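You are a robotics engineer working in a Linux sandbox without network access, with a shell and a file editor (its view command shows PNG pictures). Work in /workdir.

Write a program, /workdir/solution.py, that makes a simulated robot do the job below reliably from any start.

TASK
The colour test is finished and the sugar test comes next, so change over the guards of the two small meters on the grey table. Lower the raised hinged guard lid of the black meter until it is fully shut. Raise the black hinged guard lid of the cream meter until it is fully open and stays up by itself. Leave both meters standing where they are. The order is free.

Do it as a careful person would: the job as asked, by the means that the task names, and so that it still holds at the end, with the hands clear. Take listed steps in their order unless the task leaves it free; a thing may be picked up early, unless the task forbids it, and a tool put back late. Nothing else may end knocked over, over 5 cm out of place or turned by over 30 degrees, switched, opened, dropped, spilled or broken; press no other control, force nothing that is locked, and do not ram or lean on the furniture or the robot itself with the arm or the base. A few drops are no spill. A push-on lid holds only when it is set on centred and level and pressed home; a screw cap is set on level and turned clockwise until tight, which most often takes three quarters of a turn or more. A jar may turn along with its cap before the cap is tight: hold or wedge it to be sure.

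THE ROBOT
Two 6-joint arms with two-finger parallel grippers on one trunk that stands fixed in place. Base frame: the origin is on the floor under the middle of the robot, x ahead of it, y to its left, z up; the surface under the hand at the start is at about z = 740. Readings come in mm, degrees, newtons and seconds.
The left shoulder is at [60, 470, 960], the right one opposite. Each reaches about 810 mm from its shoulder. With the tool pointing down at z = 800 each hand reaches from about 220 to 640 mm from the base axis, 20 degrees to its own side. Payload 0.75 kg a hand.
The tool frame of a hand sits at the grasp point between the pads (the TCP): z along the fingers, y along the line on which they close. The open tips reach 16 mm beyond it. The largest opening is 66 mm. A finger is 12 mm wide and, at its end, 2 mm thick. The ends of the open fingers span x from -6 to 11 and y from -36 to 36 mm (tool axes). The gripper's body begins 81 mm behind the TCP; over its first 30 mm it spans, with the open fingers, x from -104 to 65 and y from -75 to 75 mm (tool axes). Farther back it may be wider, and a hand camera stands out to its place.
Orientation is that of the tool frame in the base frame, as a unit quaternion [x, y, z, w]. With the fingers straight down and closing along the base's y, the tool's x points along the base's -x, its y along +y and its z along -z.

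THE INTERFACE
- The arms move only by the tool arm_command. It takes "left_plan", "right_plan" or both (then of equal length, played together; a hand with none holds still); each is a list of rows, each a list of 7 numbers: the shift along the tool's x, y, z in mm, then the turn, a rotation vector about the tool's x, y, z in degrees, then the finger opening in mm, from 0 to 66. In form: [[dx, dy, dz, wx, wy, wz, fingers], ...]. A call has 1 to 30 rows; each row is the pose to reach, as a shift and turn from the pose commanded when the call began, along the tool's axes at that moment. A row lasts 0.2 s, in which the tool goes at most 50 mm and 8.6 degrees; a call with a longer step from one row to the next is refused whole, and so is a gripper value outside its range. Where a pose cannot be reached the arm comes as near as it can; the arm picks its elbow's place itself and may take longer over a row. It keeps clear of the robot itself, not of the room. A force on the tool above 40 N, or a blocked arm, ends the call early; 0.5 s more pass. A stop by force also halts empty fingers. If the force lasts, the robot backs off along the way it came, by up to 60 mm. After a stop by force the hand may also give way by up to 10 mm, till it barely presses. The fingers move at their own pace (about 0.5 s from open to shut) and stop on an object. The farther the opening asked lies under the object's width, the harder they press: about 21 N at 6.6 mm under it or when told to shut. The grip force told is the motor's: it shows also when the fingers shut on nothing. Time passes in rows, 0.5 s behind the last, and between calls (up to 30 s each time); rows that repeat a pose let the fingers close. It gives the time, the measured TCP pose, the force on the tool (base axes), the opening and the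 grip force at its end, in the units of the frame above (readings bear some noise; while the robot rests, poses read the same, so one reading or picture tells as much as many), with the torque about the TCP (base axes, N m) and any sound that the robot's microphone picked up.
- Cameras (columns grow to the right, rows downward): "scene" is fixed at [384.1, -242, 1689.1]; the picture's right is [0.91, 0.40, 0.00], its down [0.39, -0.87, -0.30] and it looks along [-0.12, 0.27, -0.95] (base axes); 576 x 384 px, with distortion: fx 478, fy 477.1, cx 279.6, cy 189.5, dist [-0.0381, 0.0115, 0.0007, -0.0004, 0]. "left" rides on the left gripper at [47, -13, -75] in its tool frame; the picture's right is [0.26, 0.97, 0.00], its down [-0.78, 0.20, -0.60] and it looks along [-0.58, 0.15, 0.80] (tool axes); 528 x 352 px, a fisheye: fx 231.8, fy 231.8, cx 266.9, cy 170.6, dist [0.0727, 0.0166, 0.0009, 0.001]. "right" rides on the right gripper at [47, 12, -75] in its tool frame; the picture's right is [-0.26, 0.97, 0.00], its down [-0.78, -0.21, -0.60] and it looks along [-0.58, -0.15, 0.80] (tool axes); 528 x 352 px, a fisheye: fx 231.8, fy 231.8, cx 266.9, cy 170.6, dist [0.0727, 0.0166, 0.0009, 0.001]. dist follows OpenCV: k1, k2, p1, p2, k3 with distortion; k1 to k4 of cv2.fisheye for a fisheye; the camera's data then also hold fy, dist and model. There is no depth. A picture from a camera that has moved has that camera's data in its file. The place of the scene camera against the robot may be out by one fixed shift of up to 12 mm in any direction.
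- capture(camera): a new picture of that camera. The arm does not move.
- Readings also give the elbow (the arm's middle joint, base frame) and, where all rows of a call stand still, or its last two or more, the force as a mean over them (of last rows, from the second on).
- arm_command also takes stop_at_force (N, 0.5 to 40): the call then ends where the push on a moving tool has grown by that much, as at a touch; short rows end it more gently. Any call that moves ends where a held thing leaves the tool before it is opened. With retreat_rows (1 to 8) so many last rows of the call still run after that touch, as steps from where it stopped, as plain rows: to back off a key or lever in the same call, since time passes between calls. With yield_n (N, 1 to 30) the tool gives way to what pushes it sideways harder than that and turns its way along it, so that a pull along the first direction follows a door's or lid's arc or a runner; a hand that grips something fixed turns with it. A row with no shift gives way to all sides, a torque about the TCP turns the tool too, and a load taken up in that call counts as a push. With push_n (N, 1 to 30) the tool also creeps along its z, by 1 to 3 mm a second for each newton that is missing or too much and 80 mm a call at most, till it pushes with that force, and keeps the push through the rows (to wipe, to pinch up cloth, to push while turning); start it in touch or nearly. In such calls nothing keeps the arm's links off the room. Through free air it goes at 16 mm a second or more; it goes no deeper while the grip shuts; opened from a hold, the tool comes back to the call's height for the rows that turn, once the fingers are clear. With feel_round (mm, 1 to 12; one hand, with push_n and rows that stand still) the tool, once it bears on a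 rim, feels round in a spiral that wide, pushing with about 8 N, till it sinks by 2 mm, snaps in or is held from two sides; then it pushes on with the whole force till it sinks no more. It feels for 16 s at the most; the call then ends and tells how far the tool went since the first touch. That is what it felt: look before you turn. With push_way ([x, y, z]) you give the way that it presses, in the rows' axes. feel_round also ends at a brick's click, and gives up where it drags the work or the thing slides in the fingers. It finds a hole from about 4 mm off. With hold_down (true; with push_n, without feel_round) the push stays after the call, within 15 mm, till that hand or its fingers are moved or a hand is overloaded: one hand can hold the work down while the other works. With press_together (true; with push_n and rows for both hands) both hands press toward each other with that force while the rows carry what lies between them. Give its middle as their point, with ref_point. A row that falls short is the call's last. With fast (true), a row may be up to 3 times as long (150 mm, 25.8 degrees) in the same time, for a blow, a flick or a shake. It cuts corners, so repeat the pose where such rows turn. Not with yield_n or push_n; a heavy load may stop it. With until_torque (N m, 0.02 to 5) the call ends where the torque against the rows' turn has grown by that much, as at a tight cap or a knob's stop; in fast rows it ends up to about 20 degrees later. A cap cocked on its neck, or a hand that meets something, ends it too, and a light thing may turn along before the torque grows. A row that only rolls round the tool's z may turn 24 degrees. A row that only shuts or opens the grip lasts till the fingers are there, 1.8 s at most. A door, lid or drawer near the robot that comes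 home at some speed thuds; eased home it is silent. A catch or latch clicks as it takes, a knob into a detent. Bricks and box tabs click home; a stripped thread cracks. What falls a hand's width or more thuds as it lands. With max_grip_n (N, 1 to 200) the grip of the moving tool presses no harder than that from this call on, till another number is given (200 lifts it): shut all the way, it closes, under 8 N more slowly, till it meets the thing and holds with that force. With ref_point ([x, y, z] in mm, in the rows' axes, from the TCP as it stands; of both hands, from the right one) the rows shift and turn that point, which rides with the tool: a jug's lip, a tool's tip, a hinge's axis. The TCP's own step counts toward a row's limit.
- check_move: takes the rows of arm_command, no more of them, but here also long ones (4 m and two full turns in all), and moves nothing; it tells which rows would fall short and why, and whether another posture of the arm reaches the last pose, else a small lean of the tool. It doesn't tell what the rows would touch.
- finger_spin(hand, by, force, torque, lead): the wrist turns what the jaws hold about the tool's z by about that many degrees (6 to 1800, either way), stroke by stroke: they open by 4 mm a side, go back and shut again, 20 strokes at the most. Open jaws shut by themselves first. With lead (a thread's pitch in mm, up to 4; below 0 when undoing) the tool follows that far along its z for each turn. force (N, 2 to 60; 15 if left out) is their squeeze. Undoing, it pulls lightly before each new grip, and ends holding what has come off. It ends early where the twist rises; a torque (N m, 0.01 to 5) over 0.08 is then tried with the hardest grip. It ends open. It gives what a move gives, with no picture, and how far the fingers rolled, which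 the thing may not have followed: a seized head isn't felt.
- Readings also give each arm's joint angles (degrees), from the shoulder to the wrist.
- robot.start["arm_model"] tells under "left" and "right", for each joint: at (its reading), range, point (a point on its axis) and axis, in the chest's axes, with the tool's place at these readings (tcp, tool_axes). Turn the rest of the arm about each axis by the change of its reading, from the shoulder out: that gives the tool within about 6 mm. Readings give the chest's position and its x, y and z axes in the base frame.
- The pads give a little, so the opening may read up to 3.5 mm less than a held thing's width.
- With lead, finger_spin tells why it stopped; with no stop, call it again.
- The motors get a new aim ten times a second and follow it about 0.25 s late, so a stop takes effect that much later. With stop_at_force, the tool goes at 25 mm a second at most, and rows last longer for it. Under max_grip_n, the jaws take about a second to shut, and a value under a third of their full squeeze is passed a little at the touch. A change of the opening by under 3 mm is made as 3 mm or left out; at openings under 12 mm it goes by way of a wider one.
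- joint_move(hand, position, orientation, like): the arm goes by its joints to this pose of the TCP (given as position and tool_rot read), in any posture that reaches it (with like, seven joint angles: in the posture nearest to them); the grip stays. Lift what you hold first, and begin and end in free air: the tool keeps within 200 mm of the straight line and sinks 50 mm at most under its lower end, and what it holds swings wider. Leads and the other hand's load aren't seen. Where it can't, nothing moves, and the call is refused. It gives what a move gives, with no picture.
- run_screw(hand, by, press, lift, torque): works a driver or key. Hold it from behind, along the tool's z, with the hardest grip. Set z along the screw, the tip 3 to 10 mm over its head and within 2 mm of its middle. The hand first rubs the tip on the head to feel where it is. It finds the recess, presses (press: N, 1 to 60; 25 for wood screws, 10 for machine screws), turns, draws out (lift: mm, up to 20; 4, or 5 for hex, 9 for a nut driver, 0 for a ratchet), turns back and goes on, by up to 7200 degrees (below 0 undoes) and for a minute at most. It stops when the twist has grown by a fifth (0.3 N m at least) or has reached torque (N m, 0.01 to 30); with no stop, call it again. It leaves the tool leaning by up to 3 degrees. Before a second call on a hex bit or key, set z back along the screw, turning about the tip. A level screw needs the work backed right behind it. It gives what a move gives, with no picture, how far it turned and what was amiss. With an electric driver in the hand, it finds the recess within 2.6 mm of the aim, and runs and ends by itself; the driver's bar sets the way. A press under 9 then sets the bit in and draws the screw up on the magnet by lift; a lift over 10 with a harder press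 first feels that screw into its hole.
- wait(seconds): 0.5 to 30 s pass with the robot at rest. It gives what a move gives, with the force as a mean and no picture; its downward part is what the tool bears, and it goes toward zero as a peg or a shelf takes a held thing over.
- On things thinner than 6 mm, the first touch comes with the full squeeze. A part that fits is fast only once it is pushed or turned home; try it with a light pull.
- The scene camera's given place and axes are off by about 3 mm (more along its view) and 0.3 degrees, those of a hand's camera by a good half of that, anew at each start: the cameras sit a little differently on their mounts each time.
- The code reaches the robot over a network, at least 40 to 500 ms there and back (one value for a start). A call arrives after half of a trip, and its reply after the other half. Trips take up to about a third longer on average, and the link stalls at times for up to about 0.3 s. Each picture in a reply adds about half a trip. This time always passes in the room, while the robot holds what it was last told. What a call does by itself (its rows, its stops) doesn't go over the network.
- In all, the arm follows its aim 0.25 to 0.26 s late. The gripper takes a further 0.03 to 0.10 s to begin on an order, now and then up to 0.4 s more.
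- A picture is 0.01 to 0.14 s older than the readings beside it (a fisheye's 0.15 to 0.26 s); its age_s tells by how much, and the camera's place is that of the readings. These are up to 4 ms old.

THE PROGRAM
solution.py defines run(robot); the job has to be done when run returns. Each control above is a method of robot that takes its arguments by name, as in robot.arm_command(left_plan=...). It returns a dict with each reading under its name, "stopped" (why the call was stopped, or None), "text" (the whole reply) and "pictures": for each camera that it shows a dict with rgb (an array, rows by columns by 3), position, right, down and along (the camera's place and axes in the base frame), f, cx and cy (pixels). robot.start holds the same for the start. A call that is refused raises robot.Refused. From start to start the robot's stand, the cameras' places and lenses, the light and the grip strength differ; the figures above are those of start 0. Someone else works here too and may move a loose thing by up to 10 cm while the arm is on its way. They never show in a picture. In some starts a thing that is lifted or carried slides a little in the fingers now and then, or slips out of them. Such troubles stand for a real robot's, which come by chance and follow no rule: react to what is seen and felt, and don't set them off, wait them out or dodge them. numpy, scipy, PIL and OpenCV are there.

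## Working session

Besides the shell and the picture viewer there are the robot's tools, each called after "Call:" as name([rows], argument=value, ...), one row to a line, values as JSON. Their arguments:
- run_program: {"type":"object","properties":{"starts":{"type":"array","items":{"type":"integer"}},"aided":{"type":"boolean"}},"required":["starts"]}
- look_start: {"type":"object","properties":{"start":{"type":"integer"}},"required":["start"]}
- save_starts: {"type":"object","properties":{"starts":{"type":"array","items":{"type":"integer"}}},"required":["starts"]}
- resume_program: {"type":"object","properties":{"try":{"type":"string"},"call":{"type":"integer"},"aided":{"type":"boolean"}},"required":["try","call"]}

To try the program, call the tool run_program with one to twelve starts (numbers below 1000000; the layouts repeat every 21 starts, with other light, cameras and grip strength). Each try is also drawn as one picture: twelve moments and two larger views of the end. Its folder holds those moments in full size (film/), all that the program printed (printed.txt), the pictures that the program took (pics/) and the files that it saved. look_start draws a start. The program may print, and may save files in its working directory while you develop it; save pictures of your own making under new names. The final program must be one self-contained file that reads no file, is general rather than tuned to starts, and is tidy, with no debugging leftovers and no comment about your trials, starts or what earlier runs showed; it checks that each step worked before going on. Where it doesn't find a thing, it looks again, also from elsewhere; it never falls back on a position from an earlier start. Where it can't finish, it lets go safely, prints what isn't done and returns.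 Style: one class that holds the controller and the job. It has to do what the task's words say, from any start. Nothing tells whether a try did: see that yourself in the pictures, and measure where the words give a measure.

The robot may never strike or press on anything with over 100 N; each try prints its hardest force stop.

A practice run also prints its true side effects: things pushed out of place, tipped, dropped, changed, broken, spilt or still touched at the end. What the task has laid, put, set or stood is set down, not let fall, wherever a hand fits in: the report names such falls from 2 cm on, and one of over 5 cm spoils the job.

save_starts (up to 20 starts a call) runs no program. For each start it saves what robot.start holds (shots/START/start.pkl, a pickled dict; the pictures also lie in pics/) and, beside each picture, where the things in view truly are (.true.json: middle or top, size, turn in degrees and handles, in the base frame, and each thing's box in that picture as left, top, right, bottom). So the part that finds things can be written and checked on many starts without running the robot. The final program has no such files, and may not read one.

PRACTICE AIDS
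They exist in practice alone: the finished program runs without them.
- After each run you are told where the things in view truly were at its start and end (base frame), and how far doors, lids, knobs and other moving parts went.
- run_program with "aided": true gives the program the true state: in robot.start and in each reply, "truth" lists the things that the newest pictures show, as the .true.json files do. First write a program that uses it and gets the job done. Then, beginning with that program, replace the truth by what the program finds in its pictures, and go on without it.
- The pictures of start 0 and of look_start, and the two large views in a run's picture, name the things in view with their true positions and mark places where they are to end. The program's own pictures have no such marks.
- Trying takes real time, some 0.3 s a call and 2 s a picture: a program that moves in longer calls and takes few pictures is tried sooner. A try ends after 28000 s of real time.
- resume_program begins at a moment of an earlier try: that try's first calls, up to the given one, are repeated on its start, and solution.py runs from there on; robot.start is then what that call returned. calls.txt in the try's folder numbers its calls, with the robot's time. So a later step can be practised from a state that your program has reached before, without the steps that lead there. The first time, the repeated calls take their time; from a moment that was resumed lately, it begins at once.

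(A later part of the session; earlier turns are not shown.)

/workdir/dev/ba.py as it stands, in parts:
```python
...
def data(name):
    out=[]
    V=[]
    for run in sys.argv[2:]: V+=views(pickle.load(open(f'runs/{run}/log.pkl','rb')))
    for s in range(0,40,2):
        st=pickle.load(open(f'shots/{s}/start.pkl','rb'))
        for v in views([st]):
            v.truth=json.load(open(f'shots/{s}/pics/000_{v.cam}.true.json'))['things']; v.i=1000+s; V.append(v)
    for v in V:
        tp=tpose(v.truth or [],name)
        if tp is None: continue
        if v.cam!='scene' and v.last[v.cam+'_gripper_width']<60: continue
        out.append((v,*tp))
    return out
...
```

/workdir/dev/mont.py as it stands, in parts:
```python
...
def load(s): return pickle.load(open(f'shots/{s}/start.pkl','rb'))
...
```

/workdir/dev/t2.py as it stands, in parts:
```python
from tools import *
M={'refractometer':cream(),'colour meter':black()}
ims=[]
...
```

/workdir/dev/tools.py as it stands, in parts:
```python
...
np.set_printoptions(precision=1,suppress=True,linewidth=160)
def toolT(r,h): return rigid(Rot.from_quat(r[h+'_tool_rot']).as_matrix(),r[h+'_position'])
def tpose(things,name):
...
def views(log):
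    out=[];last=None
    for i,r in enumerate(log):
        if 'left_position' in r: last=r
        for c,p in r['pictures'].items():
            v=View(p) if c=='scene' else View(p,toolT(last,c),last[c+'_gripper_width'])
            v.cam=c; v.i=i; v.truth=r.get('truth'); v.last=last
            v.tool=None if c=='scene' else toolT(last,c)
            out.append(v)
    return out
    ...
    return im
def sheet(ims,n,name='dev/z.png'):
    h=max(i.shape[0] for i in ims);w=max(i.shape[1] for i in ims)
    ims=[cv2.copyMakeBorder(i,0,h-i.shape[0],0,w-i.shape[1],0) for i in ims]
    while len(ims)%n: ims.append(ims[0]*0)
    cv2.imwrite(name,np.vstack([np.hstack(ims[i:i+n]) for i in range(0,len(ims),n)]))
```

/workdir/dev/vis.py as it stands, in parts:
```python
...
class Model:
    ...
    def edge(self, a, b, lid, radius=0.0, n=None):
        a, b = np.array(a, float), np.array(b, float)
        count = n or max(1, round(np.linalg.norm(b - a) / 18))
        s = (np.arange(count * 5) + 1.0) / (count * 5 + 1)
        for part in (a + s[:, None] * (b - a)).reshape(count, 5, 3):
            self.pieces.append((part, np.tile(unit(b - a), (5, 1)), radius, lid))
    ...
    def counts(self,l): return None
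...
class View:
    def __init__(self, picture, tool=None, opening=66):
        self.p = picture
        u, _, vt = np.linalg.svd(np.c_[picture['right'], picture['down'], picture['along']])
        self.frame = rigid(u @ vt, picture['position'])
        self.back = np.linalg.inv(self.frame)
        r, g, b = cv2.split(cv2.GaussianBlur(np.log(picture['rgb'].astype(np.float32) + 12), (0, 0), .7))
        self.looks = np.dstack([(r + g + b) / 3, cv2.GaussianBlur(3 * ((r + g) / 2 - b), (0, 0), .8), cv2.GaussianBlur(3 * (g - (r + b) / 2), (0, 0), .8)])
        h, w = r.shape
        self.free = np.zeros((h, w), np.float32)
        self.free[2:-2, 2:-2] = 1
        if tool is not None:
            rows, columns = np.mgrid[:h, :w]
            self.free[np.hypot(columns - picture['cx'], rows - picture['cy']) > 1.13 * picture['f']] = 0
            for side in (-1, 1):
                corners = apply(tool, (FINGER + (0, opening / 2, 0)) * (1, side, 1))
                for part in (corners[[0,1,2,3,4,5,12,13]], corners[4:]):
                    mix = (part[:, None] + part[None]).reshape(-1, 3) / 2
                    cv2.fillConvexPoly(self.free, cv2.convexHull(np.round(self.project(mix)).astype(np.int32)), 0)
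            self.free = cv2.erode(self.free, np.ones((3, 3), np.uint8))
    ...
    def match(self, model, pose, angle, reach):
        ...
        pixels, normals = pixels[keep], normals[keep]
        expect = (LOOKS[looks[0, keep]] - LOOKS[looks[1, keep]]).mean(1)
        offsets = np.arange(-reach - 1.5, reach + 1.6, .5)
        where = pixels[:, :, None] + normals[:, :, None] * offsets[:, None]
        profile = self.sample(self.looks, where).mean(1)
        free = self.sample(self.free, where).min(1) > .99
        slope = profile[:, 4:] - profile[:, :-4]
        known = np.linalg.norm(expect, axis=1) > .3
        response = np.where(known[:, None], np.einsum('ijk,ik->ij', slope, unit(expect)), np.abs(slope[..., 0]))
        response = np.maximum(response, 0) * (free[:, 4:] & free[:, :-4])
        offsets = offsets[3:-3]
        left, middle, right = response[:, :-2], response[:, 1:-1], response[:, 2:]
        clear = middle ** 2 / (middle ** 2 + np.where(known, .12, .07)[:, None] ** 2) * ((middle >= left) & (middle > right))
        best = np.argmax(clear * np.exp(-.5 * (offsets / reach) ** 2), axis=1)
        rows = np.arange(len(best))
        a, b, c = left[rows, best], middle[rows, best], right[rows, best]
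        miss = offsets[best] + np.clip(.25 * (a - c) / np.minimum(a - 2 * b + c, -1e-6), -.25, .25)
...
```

```bash
cd /workdir && cat > dev/part1.py <<'E'
"""Shuts the guard lid of the black meter and opens that of the cream meter.

Each meter is found by fitting a model of its edges to a picture, first from the scene camera and then
from the hand that will work on it.  The fingers close loosely round the lid's bow handle, like a fork,
so that they lead the lid round its hinge without dragging the meter.  A last look measures the lid.
Lengths are in mm and angles in degrees; a pose is a 4 x 4 matrix.
"""
from types import SimpleNamespace

import cv2
import numpy as np
from scipy.spatial.transform import Rotation

TABLE_Z = 740.0

# Materials, and how they look beside the grey table: log brightness, yellowness, greenness.
GREY, BLACK, CREAM, GLASS, GREEN, BLUE, WHITE = range(7)
LOOKS = np.array([(0, 0, 0), (-.9, 0, 0), (.35, .5, .1), (.35, .1, .25), (-.2, .3, 1.2), (-.3, -1.5, 0), (.5, 0, 0)])

# Corners of a finger's wedge and of its root in the tool frame; y counts outward from the pad.
FINGER = [[(10, -1, 19), (10, 3, 19), (-8, -1, 19), (-8, 3, 19), (23, 2, -38), (23, 24, -38), (-26, 3, -60)],
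          [(23, 2, -38), (23, 24, -38), (30, 3, -50), (30, 27, -50), (30, 3, -60), (30, 29, -60),
           (23, 3, -74), (23, 45, -74), (-26, 3, -60), (-26, 45, -60)]]


# ---------------------------------------------------------------- geometry

def unit(v):
    return v / (np.linalg.norm(v, axis=-1, keepdims=True) + 1e-12)


def rigid(rotation=np.eye(3), shift=(0, 0, 0)):
    pose = np.eye(4)
    pose[:3, :3], pose[:3, 3] = rotation, shift
    return pose


def turn(axis, angle):
    return Rotation.from_euler(axis, angle, degrees=True).as_matrix()


def apply(pose, points):
    return np.asarray(points, float) @ pose[:3, :3].T + pose[:3, 3]


def moved(pose, step):
    """The pose after a shift and a turn about its own origin, both given in the outer frame."""
    return rigid(Rotation.from_rotvec(step[3:6], degrees=True).as_matrix() @ pose[:3, :3], pose[:3, 3] + step[:3])


def step_between(a, b):
    """The step that `moved` needs to get from pose a to pose b."""
    return np.r_[b[:3, 3] - a[:3, 3], Rotation.from_matrix(b[:3, :3] @ a[:3, :3].T).as_rotvec(degrees=True)]


def yaw_of(pose):
    return np.degrees(np.arctan2(pose[1, 0] - pose[0, 1], pose[0, 0] + pose[1, 1]))


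# ---------------------------------------------------------------- models of the meters
# A meter's frame lies on the table under the middle of its body: x to its back, y along the hinge, z up.
# A part is a pair: solids, which hide things and give them their look, and short pieces of edge.

def line(a, b, radius=0.0):
    a, b = np.array(a, float), np.array(b, float)
    count = max(1, round(np.linalg.norm(b - a) / 18))
    points = np.linspace(a, b, 5 * count + 2)[1:-1].reshape(count, 5, 3)
    return [(piece, np.tile(unit(b - a), (5, 1)), radius) for piece in points]


def box(low, high, look):
    corners = np.array([low, high], float)
    pieces = []
    for axis in range(3):
        for sides in np.ndindex(2, 2):
            pieces += line(*(corners[np.insert(sides, axis, end), range(3)] for end in (0, 1)))
    return [('box', corners, 0, look)], pieces


def plate(x0, x1, y0, y1, z, look):
    corners = [(x0, y0, z), (x1, y0, z), (x1, y1, z), (x0, y1, z)]
    return box((x0, y0, z - .1), corners[2], look)[0], [p for k in range(4) for p in line(corners[k - 1], corners[k])]


def disc(centre, radius, look):
    phases = np.linspace(0, 2 * np.pi, 30, endpoint=False).reshape(6, 5)
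    pieces = [(centre + radius * np.c_[np.cos(a), np.sin(a), 0 * a], np.c_[-np.sin(a), np.cos(a), 0 * a], 0.0)
              for a in phases]
    return [('disc', np.array(centre, float), radius, look)], pieces


def tube(a, b, radius, look):
    return [('tube', np.array([a, b], float), radius, look)], line(a, b, radius) + line(a, b, -radius)


def guard(low, high, handle):
    """The parts of a shut lid: a hood that is open below and behind, and its bow handle."""
    (x0, y0, z0), (x1, y1, z1), (x, y, z) = low, high, handle
    walls = [((x0, y0, z1 - 3), high), (low, (x0 + 3, y1, z1)), (low, (x1, y0 + 3, z1)), ((x0, y1 - 3, z0), high)]
    solids = [box(*wall, BLACK)[0][0] for wall in walls]
    pieces = [p for p in box(low, high, BLACK)[1] if not np.allclose(p[0][:, ::2], (x1, z0))]
    posts = [tube((x, y + side, z1), (x, y + side, z - 10), 4.8, BLACK) for side in (-34.5, 34.5)]
    return [(solids, pieces), tube((x, y - 25, z), (x, y + 25, z), 4.8, BLACK), *posts]


def meter_model(name, body, hood, handle, hinge, button, full):
    """full: the lid's angle at its open stop.  button: the middle of the green button's top."""
    parts = [(part, False) for part in body] + [(part, True) for part in guard(*hood, handle)]
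    pieces = [(*piece, on_lid) for part, on_lid in parts for piece in part[1]]
    points, tangents, radii, on_lid = map(np.array, zip(*pieces))
    return SimpleNamespace(name=name, hood=np.array(hood), handle=np.array(handle, float), hinge=np.array(hinge, float),
                           button=np.array(button, float), full=full, points=points, tangents=tangents, radii=radii,
                           on_lid=on_lid, solids=[(*solid, lid) for part, lid in parts for solid in part[0]])


BLACK_METER = meter_model(
    'black meter',
    [box((-90, -99.5, 8), (90, 99.5, 50), BLACK), plate(47, 72, -88, -12, 51, GLASS),
     disc((-55, -50, 53.5), 14.3, WHITE), disc((-55, -50, 56), 10.6, GREEN),
     tube((110, -88, 22), (110, 8, 22), 21.4, GREY), box((-19, 31.5, 50), (18, 68.5, 67), BLACK),
     box((41, 16, 50), (55, 84, 108), BLACK)],
    hood=((-40.6, 16, 51.5), (37.5, 84, 110.7)), handle=(-25.2, 50, 143.1), hinge=(41, 50, 110),
    button=(-55, -50, 56), full=115)
CREAM_METER = meter_model(
    'cream meter',
    [box((-94.6, -100, 18), (94.6, 100, 45), CREAM), plate(-17, 37, -77, -23, 45.5, BLACK),
     plate(48.5, 81, -91.5, -8.3, 45.5, BLACK), plate(53.2, 76.3, -86.8, -13, 46, GLASS),
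     disc((-52, -75, 50), 11, GREEN), disc((-52, -25, 50), 11, BLUE), box((46.4, 11, 45), (59, 89, 85), BLACK)],
    hood=((-47, 10.7, 47), (45.4, 89.3, 88)), handle=(-30, 50, 121), hinge=(46, 50, 87),
    button=(-52, -75, 50), full=110)


def lid_pose(model, angle):
    rotation = turn('y', angle)
    return rigid(rotation, model.hinge - rotation @ model.hinge)


def trace(model, angle, eye, points):
    """Distance and material of the first thing met on the way from the eye through each point."""
    depth, looks = np.full(len(points), np.inf), np.full(len(points), GREY)
    back = np.linalg.inv(lid_pose(model, angle))
    rays = unit(points - eye)
    frames = {False: (eye, rays + 1e-9), True: (apply(back, eye), rays @ back[:3, :3].T + 1e-9)}
    for kind, place, radius, look, on_lid in model.solids:
        origin, ways = frames[on_lid]
        if kind == 'box':
            near, far = (place[:, :, None] - origin[:, None]) / ways.T
            t = np.minimum(near, far).max(0)
            hit = t <= np.maximum(near, far).min(0)
        elif kind == 'disc':
            t = (place[2] - origin[2]) / ways[:, 2]
            hit = np.linalg.norm(origin + t[:, None] * ways - place, axis=1) < radius
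        else:
            length = np.linalg.norm(place[1] - place[0])
            axis, offset = (place[1] - place[0]) / length, place[0] - origin
            across, beside = ways - np.outer(ways @ axis, axis), offset - axis * (offset @ axis)
            t = across @ beside / ((across ** 2).sum(1) + 1e-9)
            along = (t[:, None] * ways - offset) @ axis
            hit = (np.linalg.norm(t[:, None] * across - beside, axis=1) < radius) & (along > 0) & (along < length)
        hit &= (t > 0) & (t < depth)
        depth[hit], looks[hit] = t[hit], look
    return depth, looks


# ---------------------------------------------------------------- pictures

def make_view(picture, tool=None, opening=0.0):
    """A picture made ready for fitting.  For a hand's camera, the fingers and the lens's rim are masked."""
    u, _, vt = np.linalg.svd(np.c_[picture['right'], picture['down'], picture['along']])
    red, green, blue = cv2.split(cv2.GaussianBlur(np.log(picture['rgb'].astype(np.float32) + 12), (0, 0), .7))
    colour = cv2.GaussianBlur(3 * np.dstack([(red + green) / 2 - blue, green - (red + blue) / 2]), (0, 0), .8)
    looks = np.dstack([(red + green + blue) / 3, colour])
    free = np.pad(np.ones(np.subtract(red.shape, 4), np.float32), 2)
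    view = SimpleNamespace(lens=picture, axes=u @ vt, eye=np.array(picture['position'], float), tool=tool,
                           looks=looks, blurred=cv2.GaussianBlur(looks, (0, 0), 2), free=free)
    if tool is not None:
        rows, columns = np.indices(free.shape)
        free[np.hypot(columns - picture['cx'], rows - picture['cy']) > 1.13 * picture['f']] = 0
        for side in (-1, 1):
            for block in FINGER:
                corners = apply(tool, np.add(block, (0, opening / 2, 0)) * (1, side, 1))
                pixels = project(view, (corners[:, None] + corners).reshape(-1, 3) / 2)
                cv2.fillConvexPoly(free, cv2.convexHull(np.round(pixels).astype(np.int32)), 0)
        view.free = cv2.erode(free, np.ones((3, 3), np.uint8))
    return view


def project(view, points):
    lens, d = view.lens, view.lens['dist']
    x, y, z = np.moveaxis((points - view.eye) @ view.axes, -1, 0)
    if lens['model'] == 'fisheye':
        radius = np.hypot(x, y) + 1e-9
        theta = np.arctan2(radius, z)
        gain = theta * np.polyval([*d[3::-1], 1], theta ** 2) / radius
        u, v = x * gain, y * gain
    else:
        x, y = x / z, y / z
        square = x * x + y * y
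        gain = np.polyval([d[4], d[1], d[0], 1], square)
        u = x * gain + 2 * d[2] * x * y + d[3] * (square + 2 * x * x)
        v = y * gain + 2 * d[3] * x * y + d[2] * (square + 2 * y * y)
    return np.stack([lens['f'] * u + lens['cx'], lens['fy'] * v + lens['cy']], -1)


def sample(image, pixels):
    grid = np.clip(pixels, -9, 9999).reshape(len(pixels), -1, 2).astype(np.float32)
    return cv2.remap(image, grid, None, cv2.INTER_LINEAR).reshape(pixels.shape[:-1] + image.shape[2:])


def green_spots(view, height):
    """Where the picture's greenest spots would lie if they were at this height."""
    green = (view.blurred[..., 2] - cv2.GaussianBlur(view.blurred[..., 2], (0, 0), 12)) * view.free
    rows, columns = np.nonzero((green == cv2.dilate(green, np.ones((15, 15), np.uint8))) & (green > .12))
    if not len(rows):
        return []
    pixels = np.c_[columns, rows][np.argsort(-green[rows, columns])[:4]].astype(float)
    lens = view.lens
    matrix = np.array([(lens['f'], 0, lens['cx']), (0, lens['fy'], lens['cy']), (0, 0, 1)])
    undistort = cv2.fisheye.undistortPoints if lens['model'] == 'fisheye' else cv2.undistortPoints
    flat = undistort(pixels[:, None], matrix, np.array(lens['dist'], float))[:, 0]
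    rays = unit(np.c_[flat, np.ones(len(flat))] @ view.axes.T)
    return [view.eye + ray * (height - view.eye[2]) / ray[2] for ray in rays if ray[2] < -.3]


def likeness(view, model, pose, angle):
    """Correlation of the picture with the look of the meter in this pose."""
    probes = np.mgrid[-126:140:9, -126:130:9, 48:49].reshape(3, -1).T.astype(float)
    pixels = project(view, apply(pose, probes))
    free = sample(view.free, pixels) > .99
    if free.sum() < 100:
        return 0.0
    seen = sample(view.blurred, pixels[free])
    due = LOOKS[trace(model, angle, apply(np.linalg.inv(pose), view.eye), probes[free])[1]]
    return float(unit((seen - seen.mean(0)).ravel()) @ unit((due - due.mean(0)).ravel()) * free.mean() ** .25)


def match_edges(view, model, pose, angle, reach):
    """For each visible piece of edge: by how many pixels the picture's edge misses it, and how clear that is."""
    eye, lid, on_lid = apply(np.linalg.inv(pose), view.eye), lid_pose(model, angle), model.on_lid[:, None, None]
    points = np.where(on_lid, apply(lid, model.points), model.points)
    across = unit(np.cross(np.where(on_lid, model.tangents @ lid[:3, :3].T, model.tangents), points - eye))
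    points = points + across * model.radii[:, None, None]
    distance = np.linalg.norm(points - eye, axis=-1)
    aside = across * distance[..., None] / view.lens['f']
    depth, looks = (v.reshape(2, -1, 5) for v in
                    trace(model, angle, eye, np.stack([points + aside, points - aside]).reshape(-1, 3)))
    pixels = project(view, apply(pose, points))
    visible = (depth.max(0) > distance - 4) & (sample(view.free, pixels) > .99)
    keep = (visible.sum(1) >= 4) & (np.linalg.norm(pixels[:, -1] - pixels[:, 0], axis=1) > 2)
    if keep.sum() < 10:
        return None
    points, pixels = points[keep], pixels[keep]
    normals = unit(np.gradient(pixels, axis=1)[..., ::-1] * (1, -1))
    normals *= np.sign(((project(view, apply(pose, points + aside[keep])) - pixels) * normals).sum(-1))[..., None]

    # Between two materials the way the look changes is known; along a crease any change of brightness counts.
    change = (LOOKS[looks[0, keep]] - LOOKS[looks[1, keep]]).mean(1)
    known = np.linalg.norm(change, axis=1) > .3
    offsets = np.arange(-reach - 1.5, reach + 1.6, .5)
    comb = pixels[:, :, None] + normals[:, :, None] * offsets[:, None]
    profile, free = sample(view.looks, comb).mean(1), sample(view.free, comb).min(1) > .99
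    slope = profile[:, 4:] - profile[:, :-4]
    response = np.where(known[:, None], np.einsum('ijk,ik->ij', slope, unit(change)), np.abs(slope[..., 0]))
    response = np.maximum(response, 0) * (free[:, 4:] & free[:, :-4])
    before, here, after, offsets = response[:, :-2], response[:, 1:-1], response[:, 2:], offsets[3:-3]
    clear = here ** 2 / (here ** 2 + np.where(known, .12, .07)[:, None] ** 2) * ((here >= before) & (here > after))
    best = np.arange(len(clear)), np.argmax(clear * np.exp(-.5 * (offsets / reach) ** 2), axis=1)
    bend = np.minimum(before[best] - 2 * here[best] + after[best], -1e-6)
    miss = offsets[best[1]] + np.clip(.25 * (before[best] - after[best]) / bend, -.25, .25)
    return SimpleNamespace(points=points, pixels=pixels, normals=normals, miss=miss, known=known,
                           weight=clear[best] * np.where(known, 1, .5), on_lid=model.on_lid[keep])


def fit_edges(view, model, pose, angle, reaches):
    """Moves the model and its lid onto the picture's edges, searching these numbers of pixels round them in turn."""
    spread = (20, 20, 6, .4, .4, 10, 10) if view.tool is None else (20, 20, 10, 4, 4, 10, 10)
    prior, total = np.diag(np.power(spread, -2.0)), np.zeros(7)
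    for reach in reaches:
        edges = match_edges(view, model, pose, angle, reach)
        if edges is None:
            return None
        slopes = []
        for step in .05 * np.eye(7):
            points = np.where(edges.on_lid[:, None, None], apply(lid_pose(model, step[6]), edges.points), edges.points)
            shift = project(view, apply(moved(pose, step), points)) - edges.pixels
            slopes.append((shift * edges.normals).sum(-1).mean(1) / .05)
        slopes, step = np.array(slopes), np.zeros(7)
        for scale in reach * np.array([1, .6, .4, .3, .3]):
            weight = edges.weight / (1 + ((edges.miss - step @ slopes) / scale) ** 2) ** 2 / max(1, reach / 3) ** 2
            information = slopes * weight @ slopes.T + prior
            step = np.linalg.solve(information, slopes @ (weight * edges.miss) - prior @ total)
        pose, angle, total = moved(pose, step), angle + step[6], total + step
    edges = match_edges(view, model, pose, angle, 2)
    if edges is None or not edges.on_lid.any():
        return None
    met = edges.weight * np.exp(-.5 * edges.miss ** 2)
    due = np.where(edges.known, 1, .3)
    return SimpleNamespace(pose=pose, angle=angle, score=met.sum() - .3 * due.sum(), support=met.sum() / due.sum(),
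                           lid_support=met[edges.on_lid].sum() / due[edges.on_lid].sum(),
                           angle_doubt=np.linalg.inv(information)[6, 6] ** .5)


def lid_score(view, model, pose, angle):
    edges = match_edges(view, model, pose, angle, 4)
    return -np.inf if edges is None else (edges.weight - .3 * np.where(edges.known, 1, .3)).sum()


def find_meter(view, model, guesses):
    """The best fit that grows from these guesses of pose and lid angle, or None if it is a poor one."""
    guesses = sorted(guesses, key=lambda guess: -likeness(view, model, *guess))[:4]
    wide = (6, 6, 4, 4, 3, 2, 2) if view.tool is None else (14, 12, 10, 7, 5, 4, 3, 2, 2)
    fits = [fit for guess in guesses if (fit := fit_edges(view, model, *guess, wide))]
    if not fits:
        return None
    pose = max(fits, key=lambda fit: fit.score).pose
    angles = sorted(np.arange(0, model.full + 1, 2.5), key=lambda angle: -lid_score(view, model, pose, angle))
    fits += [fit for angle in angles[:5] if (fit := fit_edges(view, model, pose, angle, wide[-6:]))]
    best = max(fits, key=lambda fit: fit.score)
    return best if best.score > SCORE and best.support > SUPPORT else None


SCORE, SUPPORT = -100, 0


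def guesses_anywhere(view, model):
    return [(rigid(turn('z', yaw), spot - turn('z', yaw) @ model.button), angle)
            for spot in green_spots(view, TABLE_Z + model.button[2])
            for yaw in range(-180, 180, 6) for angle in (0, model.full)]


def guesses_near(pose, angle):
    return [(moved(pose, np.array([x, y, 0, 0, 0, 0.0])), angle) for x in range(-32, 33, 8) for y in range(-32, 33, 8)]
E
cat > dev/tl.py <<'E'
import sys,pickle,json,glob,time,os; sys.path.insert(0,'dev')
os.environ['OMP_NUM_THREADS']='1'; os.environ['OPENBLAS_NUM_THREADS']='1'
from part1 import *
import part1
cv2.setNumThreads(1)
Rot=Rotation
np.set_printoptions(precision=1,suppress=True,linewidth=170)
MODELS={'refractometer':CREAM_METER,'colour meter':BLACK_METER}
def toolT(r,h): return rigid(Rot.from_quat(r[h+'_tool_rot']).as_matrix(),r[h+'_position'])
def tpose(things,name):
    T={t['name']:t for t in things or []}
    if name+' lid' not in T or name not in T: return None
    yaw=T[name]['yaw']+90; R=turn('z',yaw); c=np.array(T[name]['centre'],float); c[2]=740
    if name[0]=='c': c-=R@[21,0,0]
    return rigid(R,c),T[name+' lid']['now']
def views(log):
    out=[];last=None
    for i,r in enumerate(log):
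        if 'left_position' in r: last=r
        for c,p in r['pictures'].items():
            v=make_view(p) if c=='scene' else make_view(p,toolT(last,c),last[c+'_gripper_width'])
            v.cam=c; v.i=i; v.truth=r.get('truth'); v.last=last
            out.append(v)
    return out
def shot(s):
    V=views([pickle.load(open(f'shots/{s}/start.pkl','rb'))])
    th=sum((json.load(open(f'shots/{s}/pics/000_{v.cam}.true.json'))['things'] for v in V),[])
    for v in V: v.truth=th; v.i=s
    return V
def draw(v,fits,k=2,text='',crop=None,size=None):
    im=(255*(v.lens['rgb'][:,:,::-1]/255.)**0.65).astype(np.uint8)
    im[v.free<.5]=(im[v.free<.5]*[1,.85,.7]).astype(np.uint8)
    im=cv2.resize(im,None,fx=k,fy=k,interpolation=cv2.INTER_CUBIC)
    for M,f in fits:
        if f is None: continue
        m=match_edges(v,M,f.pose,f.angle,2)
        if m is None: continue
        for px,ms,w in zip(m.pixels,m.miss,m.weight):
            col=(0,255,0) if abs(ms)<.8 and w>.2 else ((0,0,255) if w>.2 else (255,0,255))
            for q in px: cv2.circle(im,tuple(np.round(((q+.5)*k-.5)*16).astype(int)),12,col,-1,cv2.LINE_AA,4)
    if crop is not None:
        c=np.array(crop[:2]); s=crop[2]
        im=cv2.getRectSubPix(im,(int(s*k),int(s*k)),tuple(map(float,c*k)))
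    if size: im=cv2.resize(im,(size,size*im.shape[0]//im.shape[1]),interpolation=cv2.INTER_AREA)
    cv2.putText(im,text,(5,18),0,0.55,(0,255,255),2)
    return im
def sheet(ims,n,name='dev/z.png'):
    h=max(i.shape[0] for i in ims);w=max(i.shape[1] for i in ims)
    ims=[cv2.copyMakeBorder(i,0,h-i.shape[0],0,w-i.shape[1],0) for i in ims]
    while len(ims)%n: ims.append(ims[0]*0)
    cv2.imwrite(name,np.vstack([np.hstack(ims[i:i+n]) for i in range(0,len(ims),n)]))
E
cat > dev/t3.py <<'E'
from tl import *
from multiprocessing import Pool
def job(s):
    out=''
    for v in shot(s):
        if v.cam!='scene': continue
        out+='%2d'%s
        for n,M in MODELS.items():
            t=time.time(); f=find_meter(v,M,guesses_anywhere(v,M)); tp=tpose(v.truth,n)
            if f is None or tp is None: out+=' | none'; continue
            out+=' | %s sc %3.0f su %.2f/%.2f d%s yaw %.1f a %.1f+-%.1f'%(n[0],f.score,f.support,f.lid_support,np.round(f.pose[:3,3]-tp[0][:3,3]).astype(int),yaw_of(f.pose),f.angle-tp[1],f.angle_doubt)
        out+=' %.1fs'%(time.time()-t)
    return out
with Pool(2) as p:
    for o in p.imap(job,range(40)): print(o)
E
python3 dev/t3.py
```

```text
 0 | r sc  55 su 0.73/0.93 d[4 5 6] yaw 0.0 a 1.7+-1.4 | c sc  27 su 0.69/0.79 d[4 5 4] yaw -0.6 a -1.2+-1.0 1.0s
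 1 | r sc  76 su 0.87/0.90 d[-2 -2  5] yaw 0.2 a -0.6+-2.9 | c sc  44 su 0.78/0.96 d[-1 -3  1] yaw 0.3 a -1.0+-1.1 0.7s
 2 | r sc  80 su 0.90/0.88 d[ 7 -1  2] yaw -0.0 a -1.1+-1.1 | c sc  -4 su 0.26/0.64 d[ 13 -14   2] yaw 72.1 a -79.8+-1.9 0.8s
 3 | r sc  76 su 0.82/0.82 d[ 5 -3  8] yaw -0.2 a -2.4+-2.1 | c sc  -5 su 0.25/0.39 d[ -46 -128    0] yaw -125.0 a -95.2+-1.8 1.0s
 4 | r sc  81 su 0.88/0.88 d[-3 10  9] yaw -0.1 a -0.6+-2.0 | c sc  44 su 0.80/1.04 d[-5  9  2] yaw -0.1 a -0.4+-1.0 1.0s
 5 | r sc  78 su 0.87/0.86 d[-1  5  0] yaw -0.3 a 9.1+-1.9 | c sc   1 su 0.32/0.63 d[-18 159   0] yaw -84.8 a -66.2+-2.2 1.0s
 6 | r sc  81 su 0.91/0.90 d[-1  8  8] yaw 0.2 a -0.9+-2.0 | c sc  -6 su 0.23/0.38 d[ -5 -55   0] yaw 168.3 a -104.0+-1.9 0.8s
 7 | r sc  74 su 0.89/0.91 d[7 3 0] yaw -0.4 a -1.8+-2.4 | c sc  -9 su 0.20/0.27 d[ -8 129   0] yaw -104.9 a 1.9+-2.3 1.0s
 8 | r sc  82 su 0.88/0.82 d[ 5  0 10] yaw -0.3 a -1.1+-1.8 | c sc  36 su 0.69/1.16 d[3 0 6] yaw -0.2 a -0.5+-1.0 0.7s
 9 | r sc  76 su 0.89/0.92 d[6 7 1] yaw 0.2 a 1.1+-1.1 | c sc  28 su 0.71/0.68 d[7 8 1] yaw 0.0 a -0.9+-0.9 1.0s
10 | r sc  77 su 0.82/0.85 d[-2 -2  6] yaw -0.1 a 1.0+-1.6 | c sc  37 su 0.73/0.97 d[-2 -2  7] yaw 0.1 a -0.7+-1.2 1.1s
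11 | r sc  81 su 0.92/0.94 d[6 3 7] yaw -0.1 a -1.2+-2.1 | c sc  45 su 0.81/0.84 d[5 3 2] yaw -0.1 a -0.6+-1.2 1.1s
12 | r sc  80 su 0.87/0.77 d[ 6 -1  3] yaw 0.3 a -1.0+-2.1 | c sc  -6 su 0.23/0.44 d[  0 138  -3] yaw -92.3 a -43.2+-1.5 0.8s
13 | r sc  78 su 0.84/0.74 d[-5 -3  8] yaw -0.2 a -2.1+-2.2 | c sc  34 su 0.67/0.98 d[-6 -3  4] yaw -0.2 a -0.2+-1.1 0.8s
14 | r sc  78 su 0.89/0.82 d[1 0 6] yaw -0.2 a 2.8+-1.5 | c sc  -7 su 0.23/0.49 d[-38  21   0] yaw 34.7 a -80.8+-2.3 1.1s
15 | r sc -24 su 0.10/0.14 d[-127 -361    0] yaw 154.7 a 83.7+-1.8 | c sc  51 su 0.79/0.84 d[ 7  3 10] yaw 0.2 a -1.2+-1.1 1.1s
16 | r sc  75 su 0.82/0.70 d[ 0 -2  8] yaw -0.1 a 2.0+-1.9 | c sc   2 su 0.33/0.53 d[ 16 -28   0] yaw 85.1 a -78.8+-2.6 0.8s
17 | r sc -10 su 0.22/0.32 d[-112 -406   -2] yaw -177.5 a -2.1+-2.3 | c sc  -5 su 0.25/0.68 d[-43 267   1] yaw 38.0 a -81.5+-2.1 1.0s
18 | r sc  75 su 0.77/0.68 d[-4 -8  9] yaw -0.1 a -0.4+-4.8 | c sc   0 su 0.30/0.69 d[-10 -22   1] yaw 117.1 a 1.7+-1.6 1.0s
19 | r sc  85 su 0.89/0.95 d[-4 -3  3] yaw -0.4 a 7.2+-1.4 | c sc   5 su 0.35/0.51 d[-134  -58    0] yaw 142.2 a -56.1+-1.1 0.9s
20 | r sc  85 su 0.87/0.89 d[-2 -7 10] yaw 0.1 a 6.3+-1.3 | c sc -15 su 0.14/0.54 d[62 34  1] yaw 46.1 a -110.6+-4.1 1.0s
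21 | r sc  88 su 0.90/0.93 d[ 6 -3  7] yaw -0.1 a 6.1+-1.3 | c sc  -4 su 0.26/0.34 d[ -6 -61   0] yaw 152.8 a -7.1+-1.5 1.0s
22 | r sc  79 su 0.89/0.72 d[-7  0  4] yaw -0.0 a 7.6+-1.6 | none 1.1s
23 | r sc  65 su 0.77/0.71 d[ 5 -7  5] yaw 0.1 a 14.1+-2.1 | c sc  38 su 0.71/0.84 d[ 5 -7  4] yaw 0.2 a -1.0+-1.2 1.1s
24 | r sc  78 su 0.86/0.82 d[7 7 4] yaw 0.1 a -0.4+-2.5 | c sc  -2 su 0.28/0.67 d[-319 -295    0] yaw 48.9 a 7.0+-1.5 1.1s
25 | r sc  81 su 0.92/0.98 d[4 1 1] yaw 0.3 a 1.1+-1.2 | c sc  32 su 0.79/0.83 d[5 1 4] yaw 0.0 a -0.6+-0.9 1.1s
26 | r sc  84 su 0.84/0.88 d[-5  9  9] yaw -0.3 a 7.1+-1.2 | c sc  38 su 0.68/0.68 d[-7  8  1] yaw -0.0 a -6.7+-1.4 1.0s
27 | r sc -20 su 0.15/0.29 d[ -47 -422    0] yaw -137.7 a 110.7+-1.9 | c sc  43 su 0.73/1.02 d[ 0 -4  2] yaw 0.3 a -0.5+-1.0 1.0s
28 | r sc  75 su 0.88/0.91 d[ -7 -10   2] yaw 0.0 a -2.1+-2.2 | none 1.1s
29 | r sc  73 su 0.82/0.92 d[ -2 -14   8] yaw 0.2 a 5.3+-1.1 | c sc   0 su 0.30/0.40 d[-16 -94  -1] yaw 141.9 a -84.3+-2.4 0.9s
30 | r sc  78 su 0.87/0.76 d[  1 -11   7] yaw -0.2 a 6.1+-1.8 | c sc   3 su 0.33/0.48 d[-99  -1   1] yaw 84.5 a -67.9+-2.0 1.0s
31 | r sc  81 su 0.83/0.87 d[ -9 -10   8] yaw 0.1 a 4.6+-1.8 | c sc   4 su 0.35/0.40 d[ -80 -135    0] yaw -144.4 a -114.3+-3.4 1.1s
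32 | r sc  79 su 0.88/0.81 d[-4 -1  5] yaw -0.1 a 3.3+-1.8 | c sc  38 su 0.71/0.95 d[-4  0  5] yaw 0.1 a -0.2+-1.2 1.1s
33 | r sc  86 su 0.91/0.89 d[ 8 -1 10] yaw -0.1 a 7.4+-1.3 | c sc  32 su 0.66/0.75 d[ 8 -1  7] yaw 0.0 a -4.3+-1.2 1.1s
34 | r sc  68 su 0.77/0.67 d[-4 12  4] yaw -0.1 a -2.3+-2.2 | c sc  28 su 0.55/0.92 d[-4 11  6] yaw 0.2 a -0.5+-1.3 1.1s
35 | r sc  73 su 0.80/0.71 d[-7 -2  9] yaw -0.1 a -2.0+-3.0 | c sc  -3 su 0.27/0.55 d[-4 39 -3] yaw 88.5 a -116.1+-6.1 1.0s
36 | r sc  75 su 0.82/0.62 d[-1 -5  5] yaw -0.1 a -0.8+-2.5 | c sc  -8 su 0.21/0.53 d[  2 148   0] yaw -83.7 a -64.7+-1.5 0.7s
37 | r sc  84 su 0.90/0.91 d[-2 -4  4] yaw 0.3 a -1.8+-2.5 | c sc   6 su 0.38/0.56 d[-644 -490   -1] yaw -39.5 a -86.5+-3.0 1.0s
38 | r sc -11 su 0.21/0.21 d[-874 -345    1] yaw -155.0 a 29.6+-1.9 | c sc  12 su 0.43/0.73 d[ 5 -6  2] yaw 3.2 a -2.3+-1.4 1.1s
39 | r sc  77 su 0.80/0.64 d[-5  6 13] yaw -0.4 a 60.4+-1.8 | c sc  -9 su 0.20/0.35 d[-41 128   0] yaw -118.3 a -69.8+-2.3 1.0s
```

```bash
cd /workdir && cat > dev/t4.py <<'E'
from tl import *
ims=[]
for s in [5,7,19,20,24,22,28]:
    v=shot(s)[0]; M=BLACK_METER; tp=tpose(v.truth,'colour meter')
    if tp is None: continue
    px=project(v,apply(tp[0],M.button)); g=(v.blurred[..., 2] - cv2.GaussianBlur(v.blurred[..., 2], (0, 0), 12))
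    x,y=np.round(px).astype(int)
    G=guesses_anywhere(v,M); L=sorted([(round(likeness(v,M,*q),2),np.round(q[0][:2,3]-tp[0][:2,3]).tolist(),round(yaw_of(q[0])),q[1]) for q in G],reverse=True)
    print(s,'green',g[y-6:y+7,x-6:x+7].max(),[np.round(q-apply(tp[0],M.button))[:2].tolist() for q in green_spots(v,796)],L[:2])
for s in [20,21,5,23]:
    v=shot(s)[0]; M=CREAM_METER; tp=tpose(v.truth,'refractometer'); f=find_meter(v,M,guesses_anywhere(v,M))
    c=project(v,apply(tp[0],[0,40,60]))
    ims.append(draw(v,[(M,f)],5,'%d %.1f'%(s,f.angle),(*c,90)))
sheet(ims,4)
E
python3 dev/t4.py
```

```text
5 green 0.5062641 [[-725.0, 95.0], [-689.0, 93.0], [-609.0, 93.0], [4.0, 252.0]] [(0.28, [-14.0, 138.0], -102, 115), (0.27, [-1.0, 147.0], -90, 115)]
7 green 0.7207826 [[11.0, 246.0], [-670.0, -171.0], [-451.0, -648.0], [-514.0, -646.0]] [(0.2, [-28.0, 124.0], -120, 115), (0.17, [-13.0, 128.0], -108, 115)]
19 green 0.4719361 [[-2.0, 245.0], [-5.0, -2.0]] [(0.4, [-134.0, -53.0], 138, 0), (0.39, [-134.0, -61.0], 144, 0)]
20 green 0.6005743 [[1.0, 239.0], [-0.0, -7.0], [117.0, 9.0]] [(0.45, [54.0, 33.0], 54, 115), (0.45, [54.0, 33.0], 54, 0)]
24 green 0.004360836 [[10.0, 253.0], [-614.0, -65.0], [-260.0, -329.0], [-258.0, -416.0]] [(0.22, [-331.0, -306.0], 60, 115), (0.21, [-323.0, -305.0], 54, 115)]
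```

View /workdir/dev/z.png

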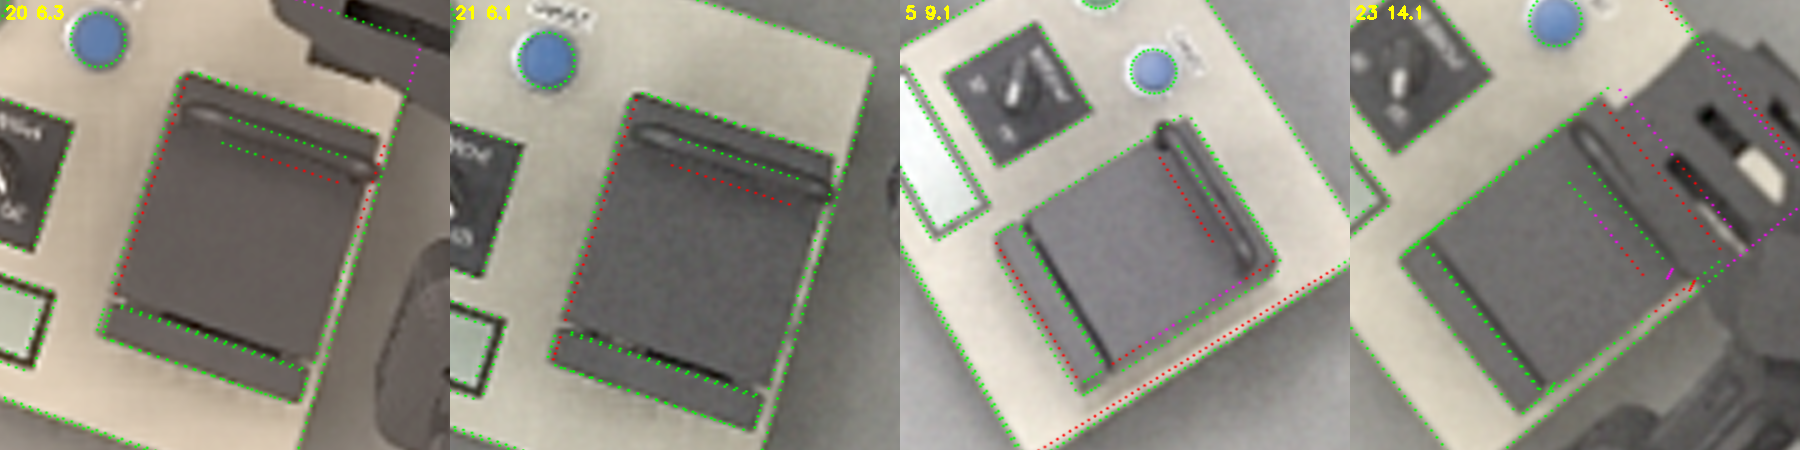

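```bash
cd /workdir && python3 - <<'E'
s=open('dev/part1.py').read()
s=s.replace("""GREY, BLACK, CREAM, GLASS, GREEN, BLUE, WHITE = range(7)
LOOKS = np.array([(0, 0, 0), (-.9, 0, 0), (.35, .5, .1), (.35, .1, .25), (-.2, .3, 1.2), (-.3, -1.5, 0), (.5, 0, 0)])""","""GREY, BLACK, HANDLE, CREAM, GLASS, GREEN, BLUE, WHITE = range(8)
LOOKS = np.array([(0, 0, 0), (-.7, 0, 0), (-1.05, 0, 0), (.35, .5, .1), (.45, .1, .25), (-.1, .3, 1.0),
                  (-.3, -1.5, 0), (.5, 0, 0)])""")
s=s.replace("z - 10), 4.8, BLACK)","z - 10), 4.8, HANDLE)").replace("y + 25, z), 4.8, BLACK)","y + 25, z), 4.8, HANDLE)")
s=s.replace("""    green = (view.blurred[..., 2] - cv2.GaussianBlur(view.blurred[..., 2], (0, 0), 12)) * view.free
""","""    local = view.blurred - cv2.GaussianBlur(view.blurred, (0, 0), 12)
    green = (local[..., 2] - .5 * np.maximum(local[..., 1], 0)) * view.free
""")
s=s.replace("[:4]].astype(float)","[:6]].astype(float)")
open('dev/part1.py','w').write(s)
E
cat > dev/t4.py <<'E'
from tl import *
from multiprocessing import Pool
def job(s):
    out=[]
    for v in shot(s):
      for n,M in MODELS.items():
        tp=tpose(v.truth,n)
        if tp is None: continue
        G=guesses_anywhere(v,M)
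        ok=np.array([np.linalg.norm(q[0][:2,3]-tp[0][:2,3])<35 and abs(yaw_of(q[0]))<7 for q in G])
        if not ok.any(): continue
        a=np.array([likeness(v,M,*q) for q in G])
        def es(q,r):
            e=match_edges(v,M,*q,r)
            return 0 if e is None else (e.weight[e.known].sum()-.5*e.known.sum())/np.sqrt(max(e.known.sum(),1))
        top=np.argsort(-a)[:60]
        b=np.full(len(G),-9.); b[top]=[es(G[i],4 if v.cam=='scene' else 8) for i in top]
        rk=lambda x:int(np.argmax(ok[np.argsort(-x)]))
        out.append((s,v.cam[0],n[0],rk(a),rk(b),rk(a+b*.15),round(a[ok].max(),2)))
    return out
with Pool(2) as p: R=sum(p.map(job,range(40)),[])
print(len(R)); print([r for r in R if max(r[3:6])>0])
E
python3 dev/t4.py
```

```text
189
[(2, 'r', 'r', 12, 8, 7, np.float64(0.37)), (3, 's', 'c', 7, 0, 0, np.float64(0.32)), (5, 'l', 'c', 11, 0, 0, np.float64(0.42)), (9, 'r', 'r', 3, 0, 1, np.float64(0.4)), (11, 'l', 'c', 32, 0, 1, np.float64(0.25)), (13, 'l', 'c', 21, 5, 7, np.float64(0.25)), (14, 's', 'c', 16, 0, 0, np.float64(0.37)), (14, 'l', 'c', 0, 1, 0, np.float64(0.41)), (17, 's', 'r', 22, 0, 0, np.float64(0.17)), (17, 's', 'c', 9, 0, 0, np.float64(0.39)), (19, 's', 'c', 24, 0, 0, np.float64(0.22)), (23, 'r', 'r', 18, 6, 5, np.float64(0.29)), (24, 'r', 'c', 1, 1, 1, np.float64(0.55)), (27, 's', 'r', 36, 0, 0, np.float64(0.18)), (30, 's', 'c', 15, 0, 0, np.float64(0.38)), (31, 's', 'c', 17, 0, 0, np.float64(0.33)), (39, 's', 'c', 5, 0, 0, np.float64(0.33))]
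```

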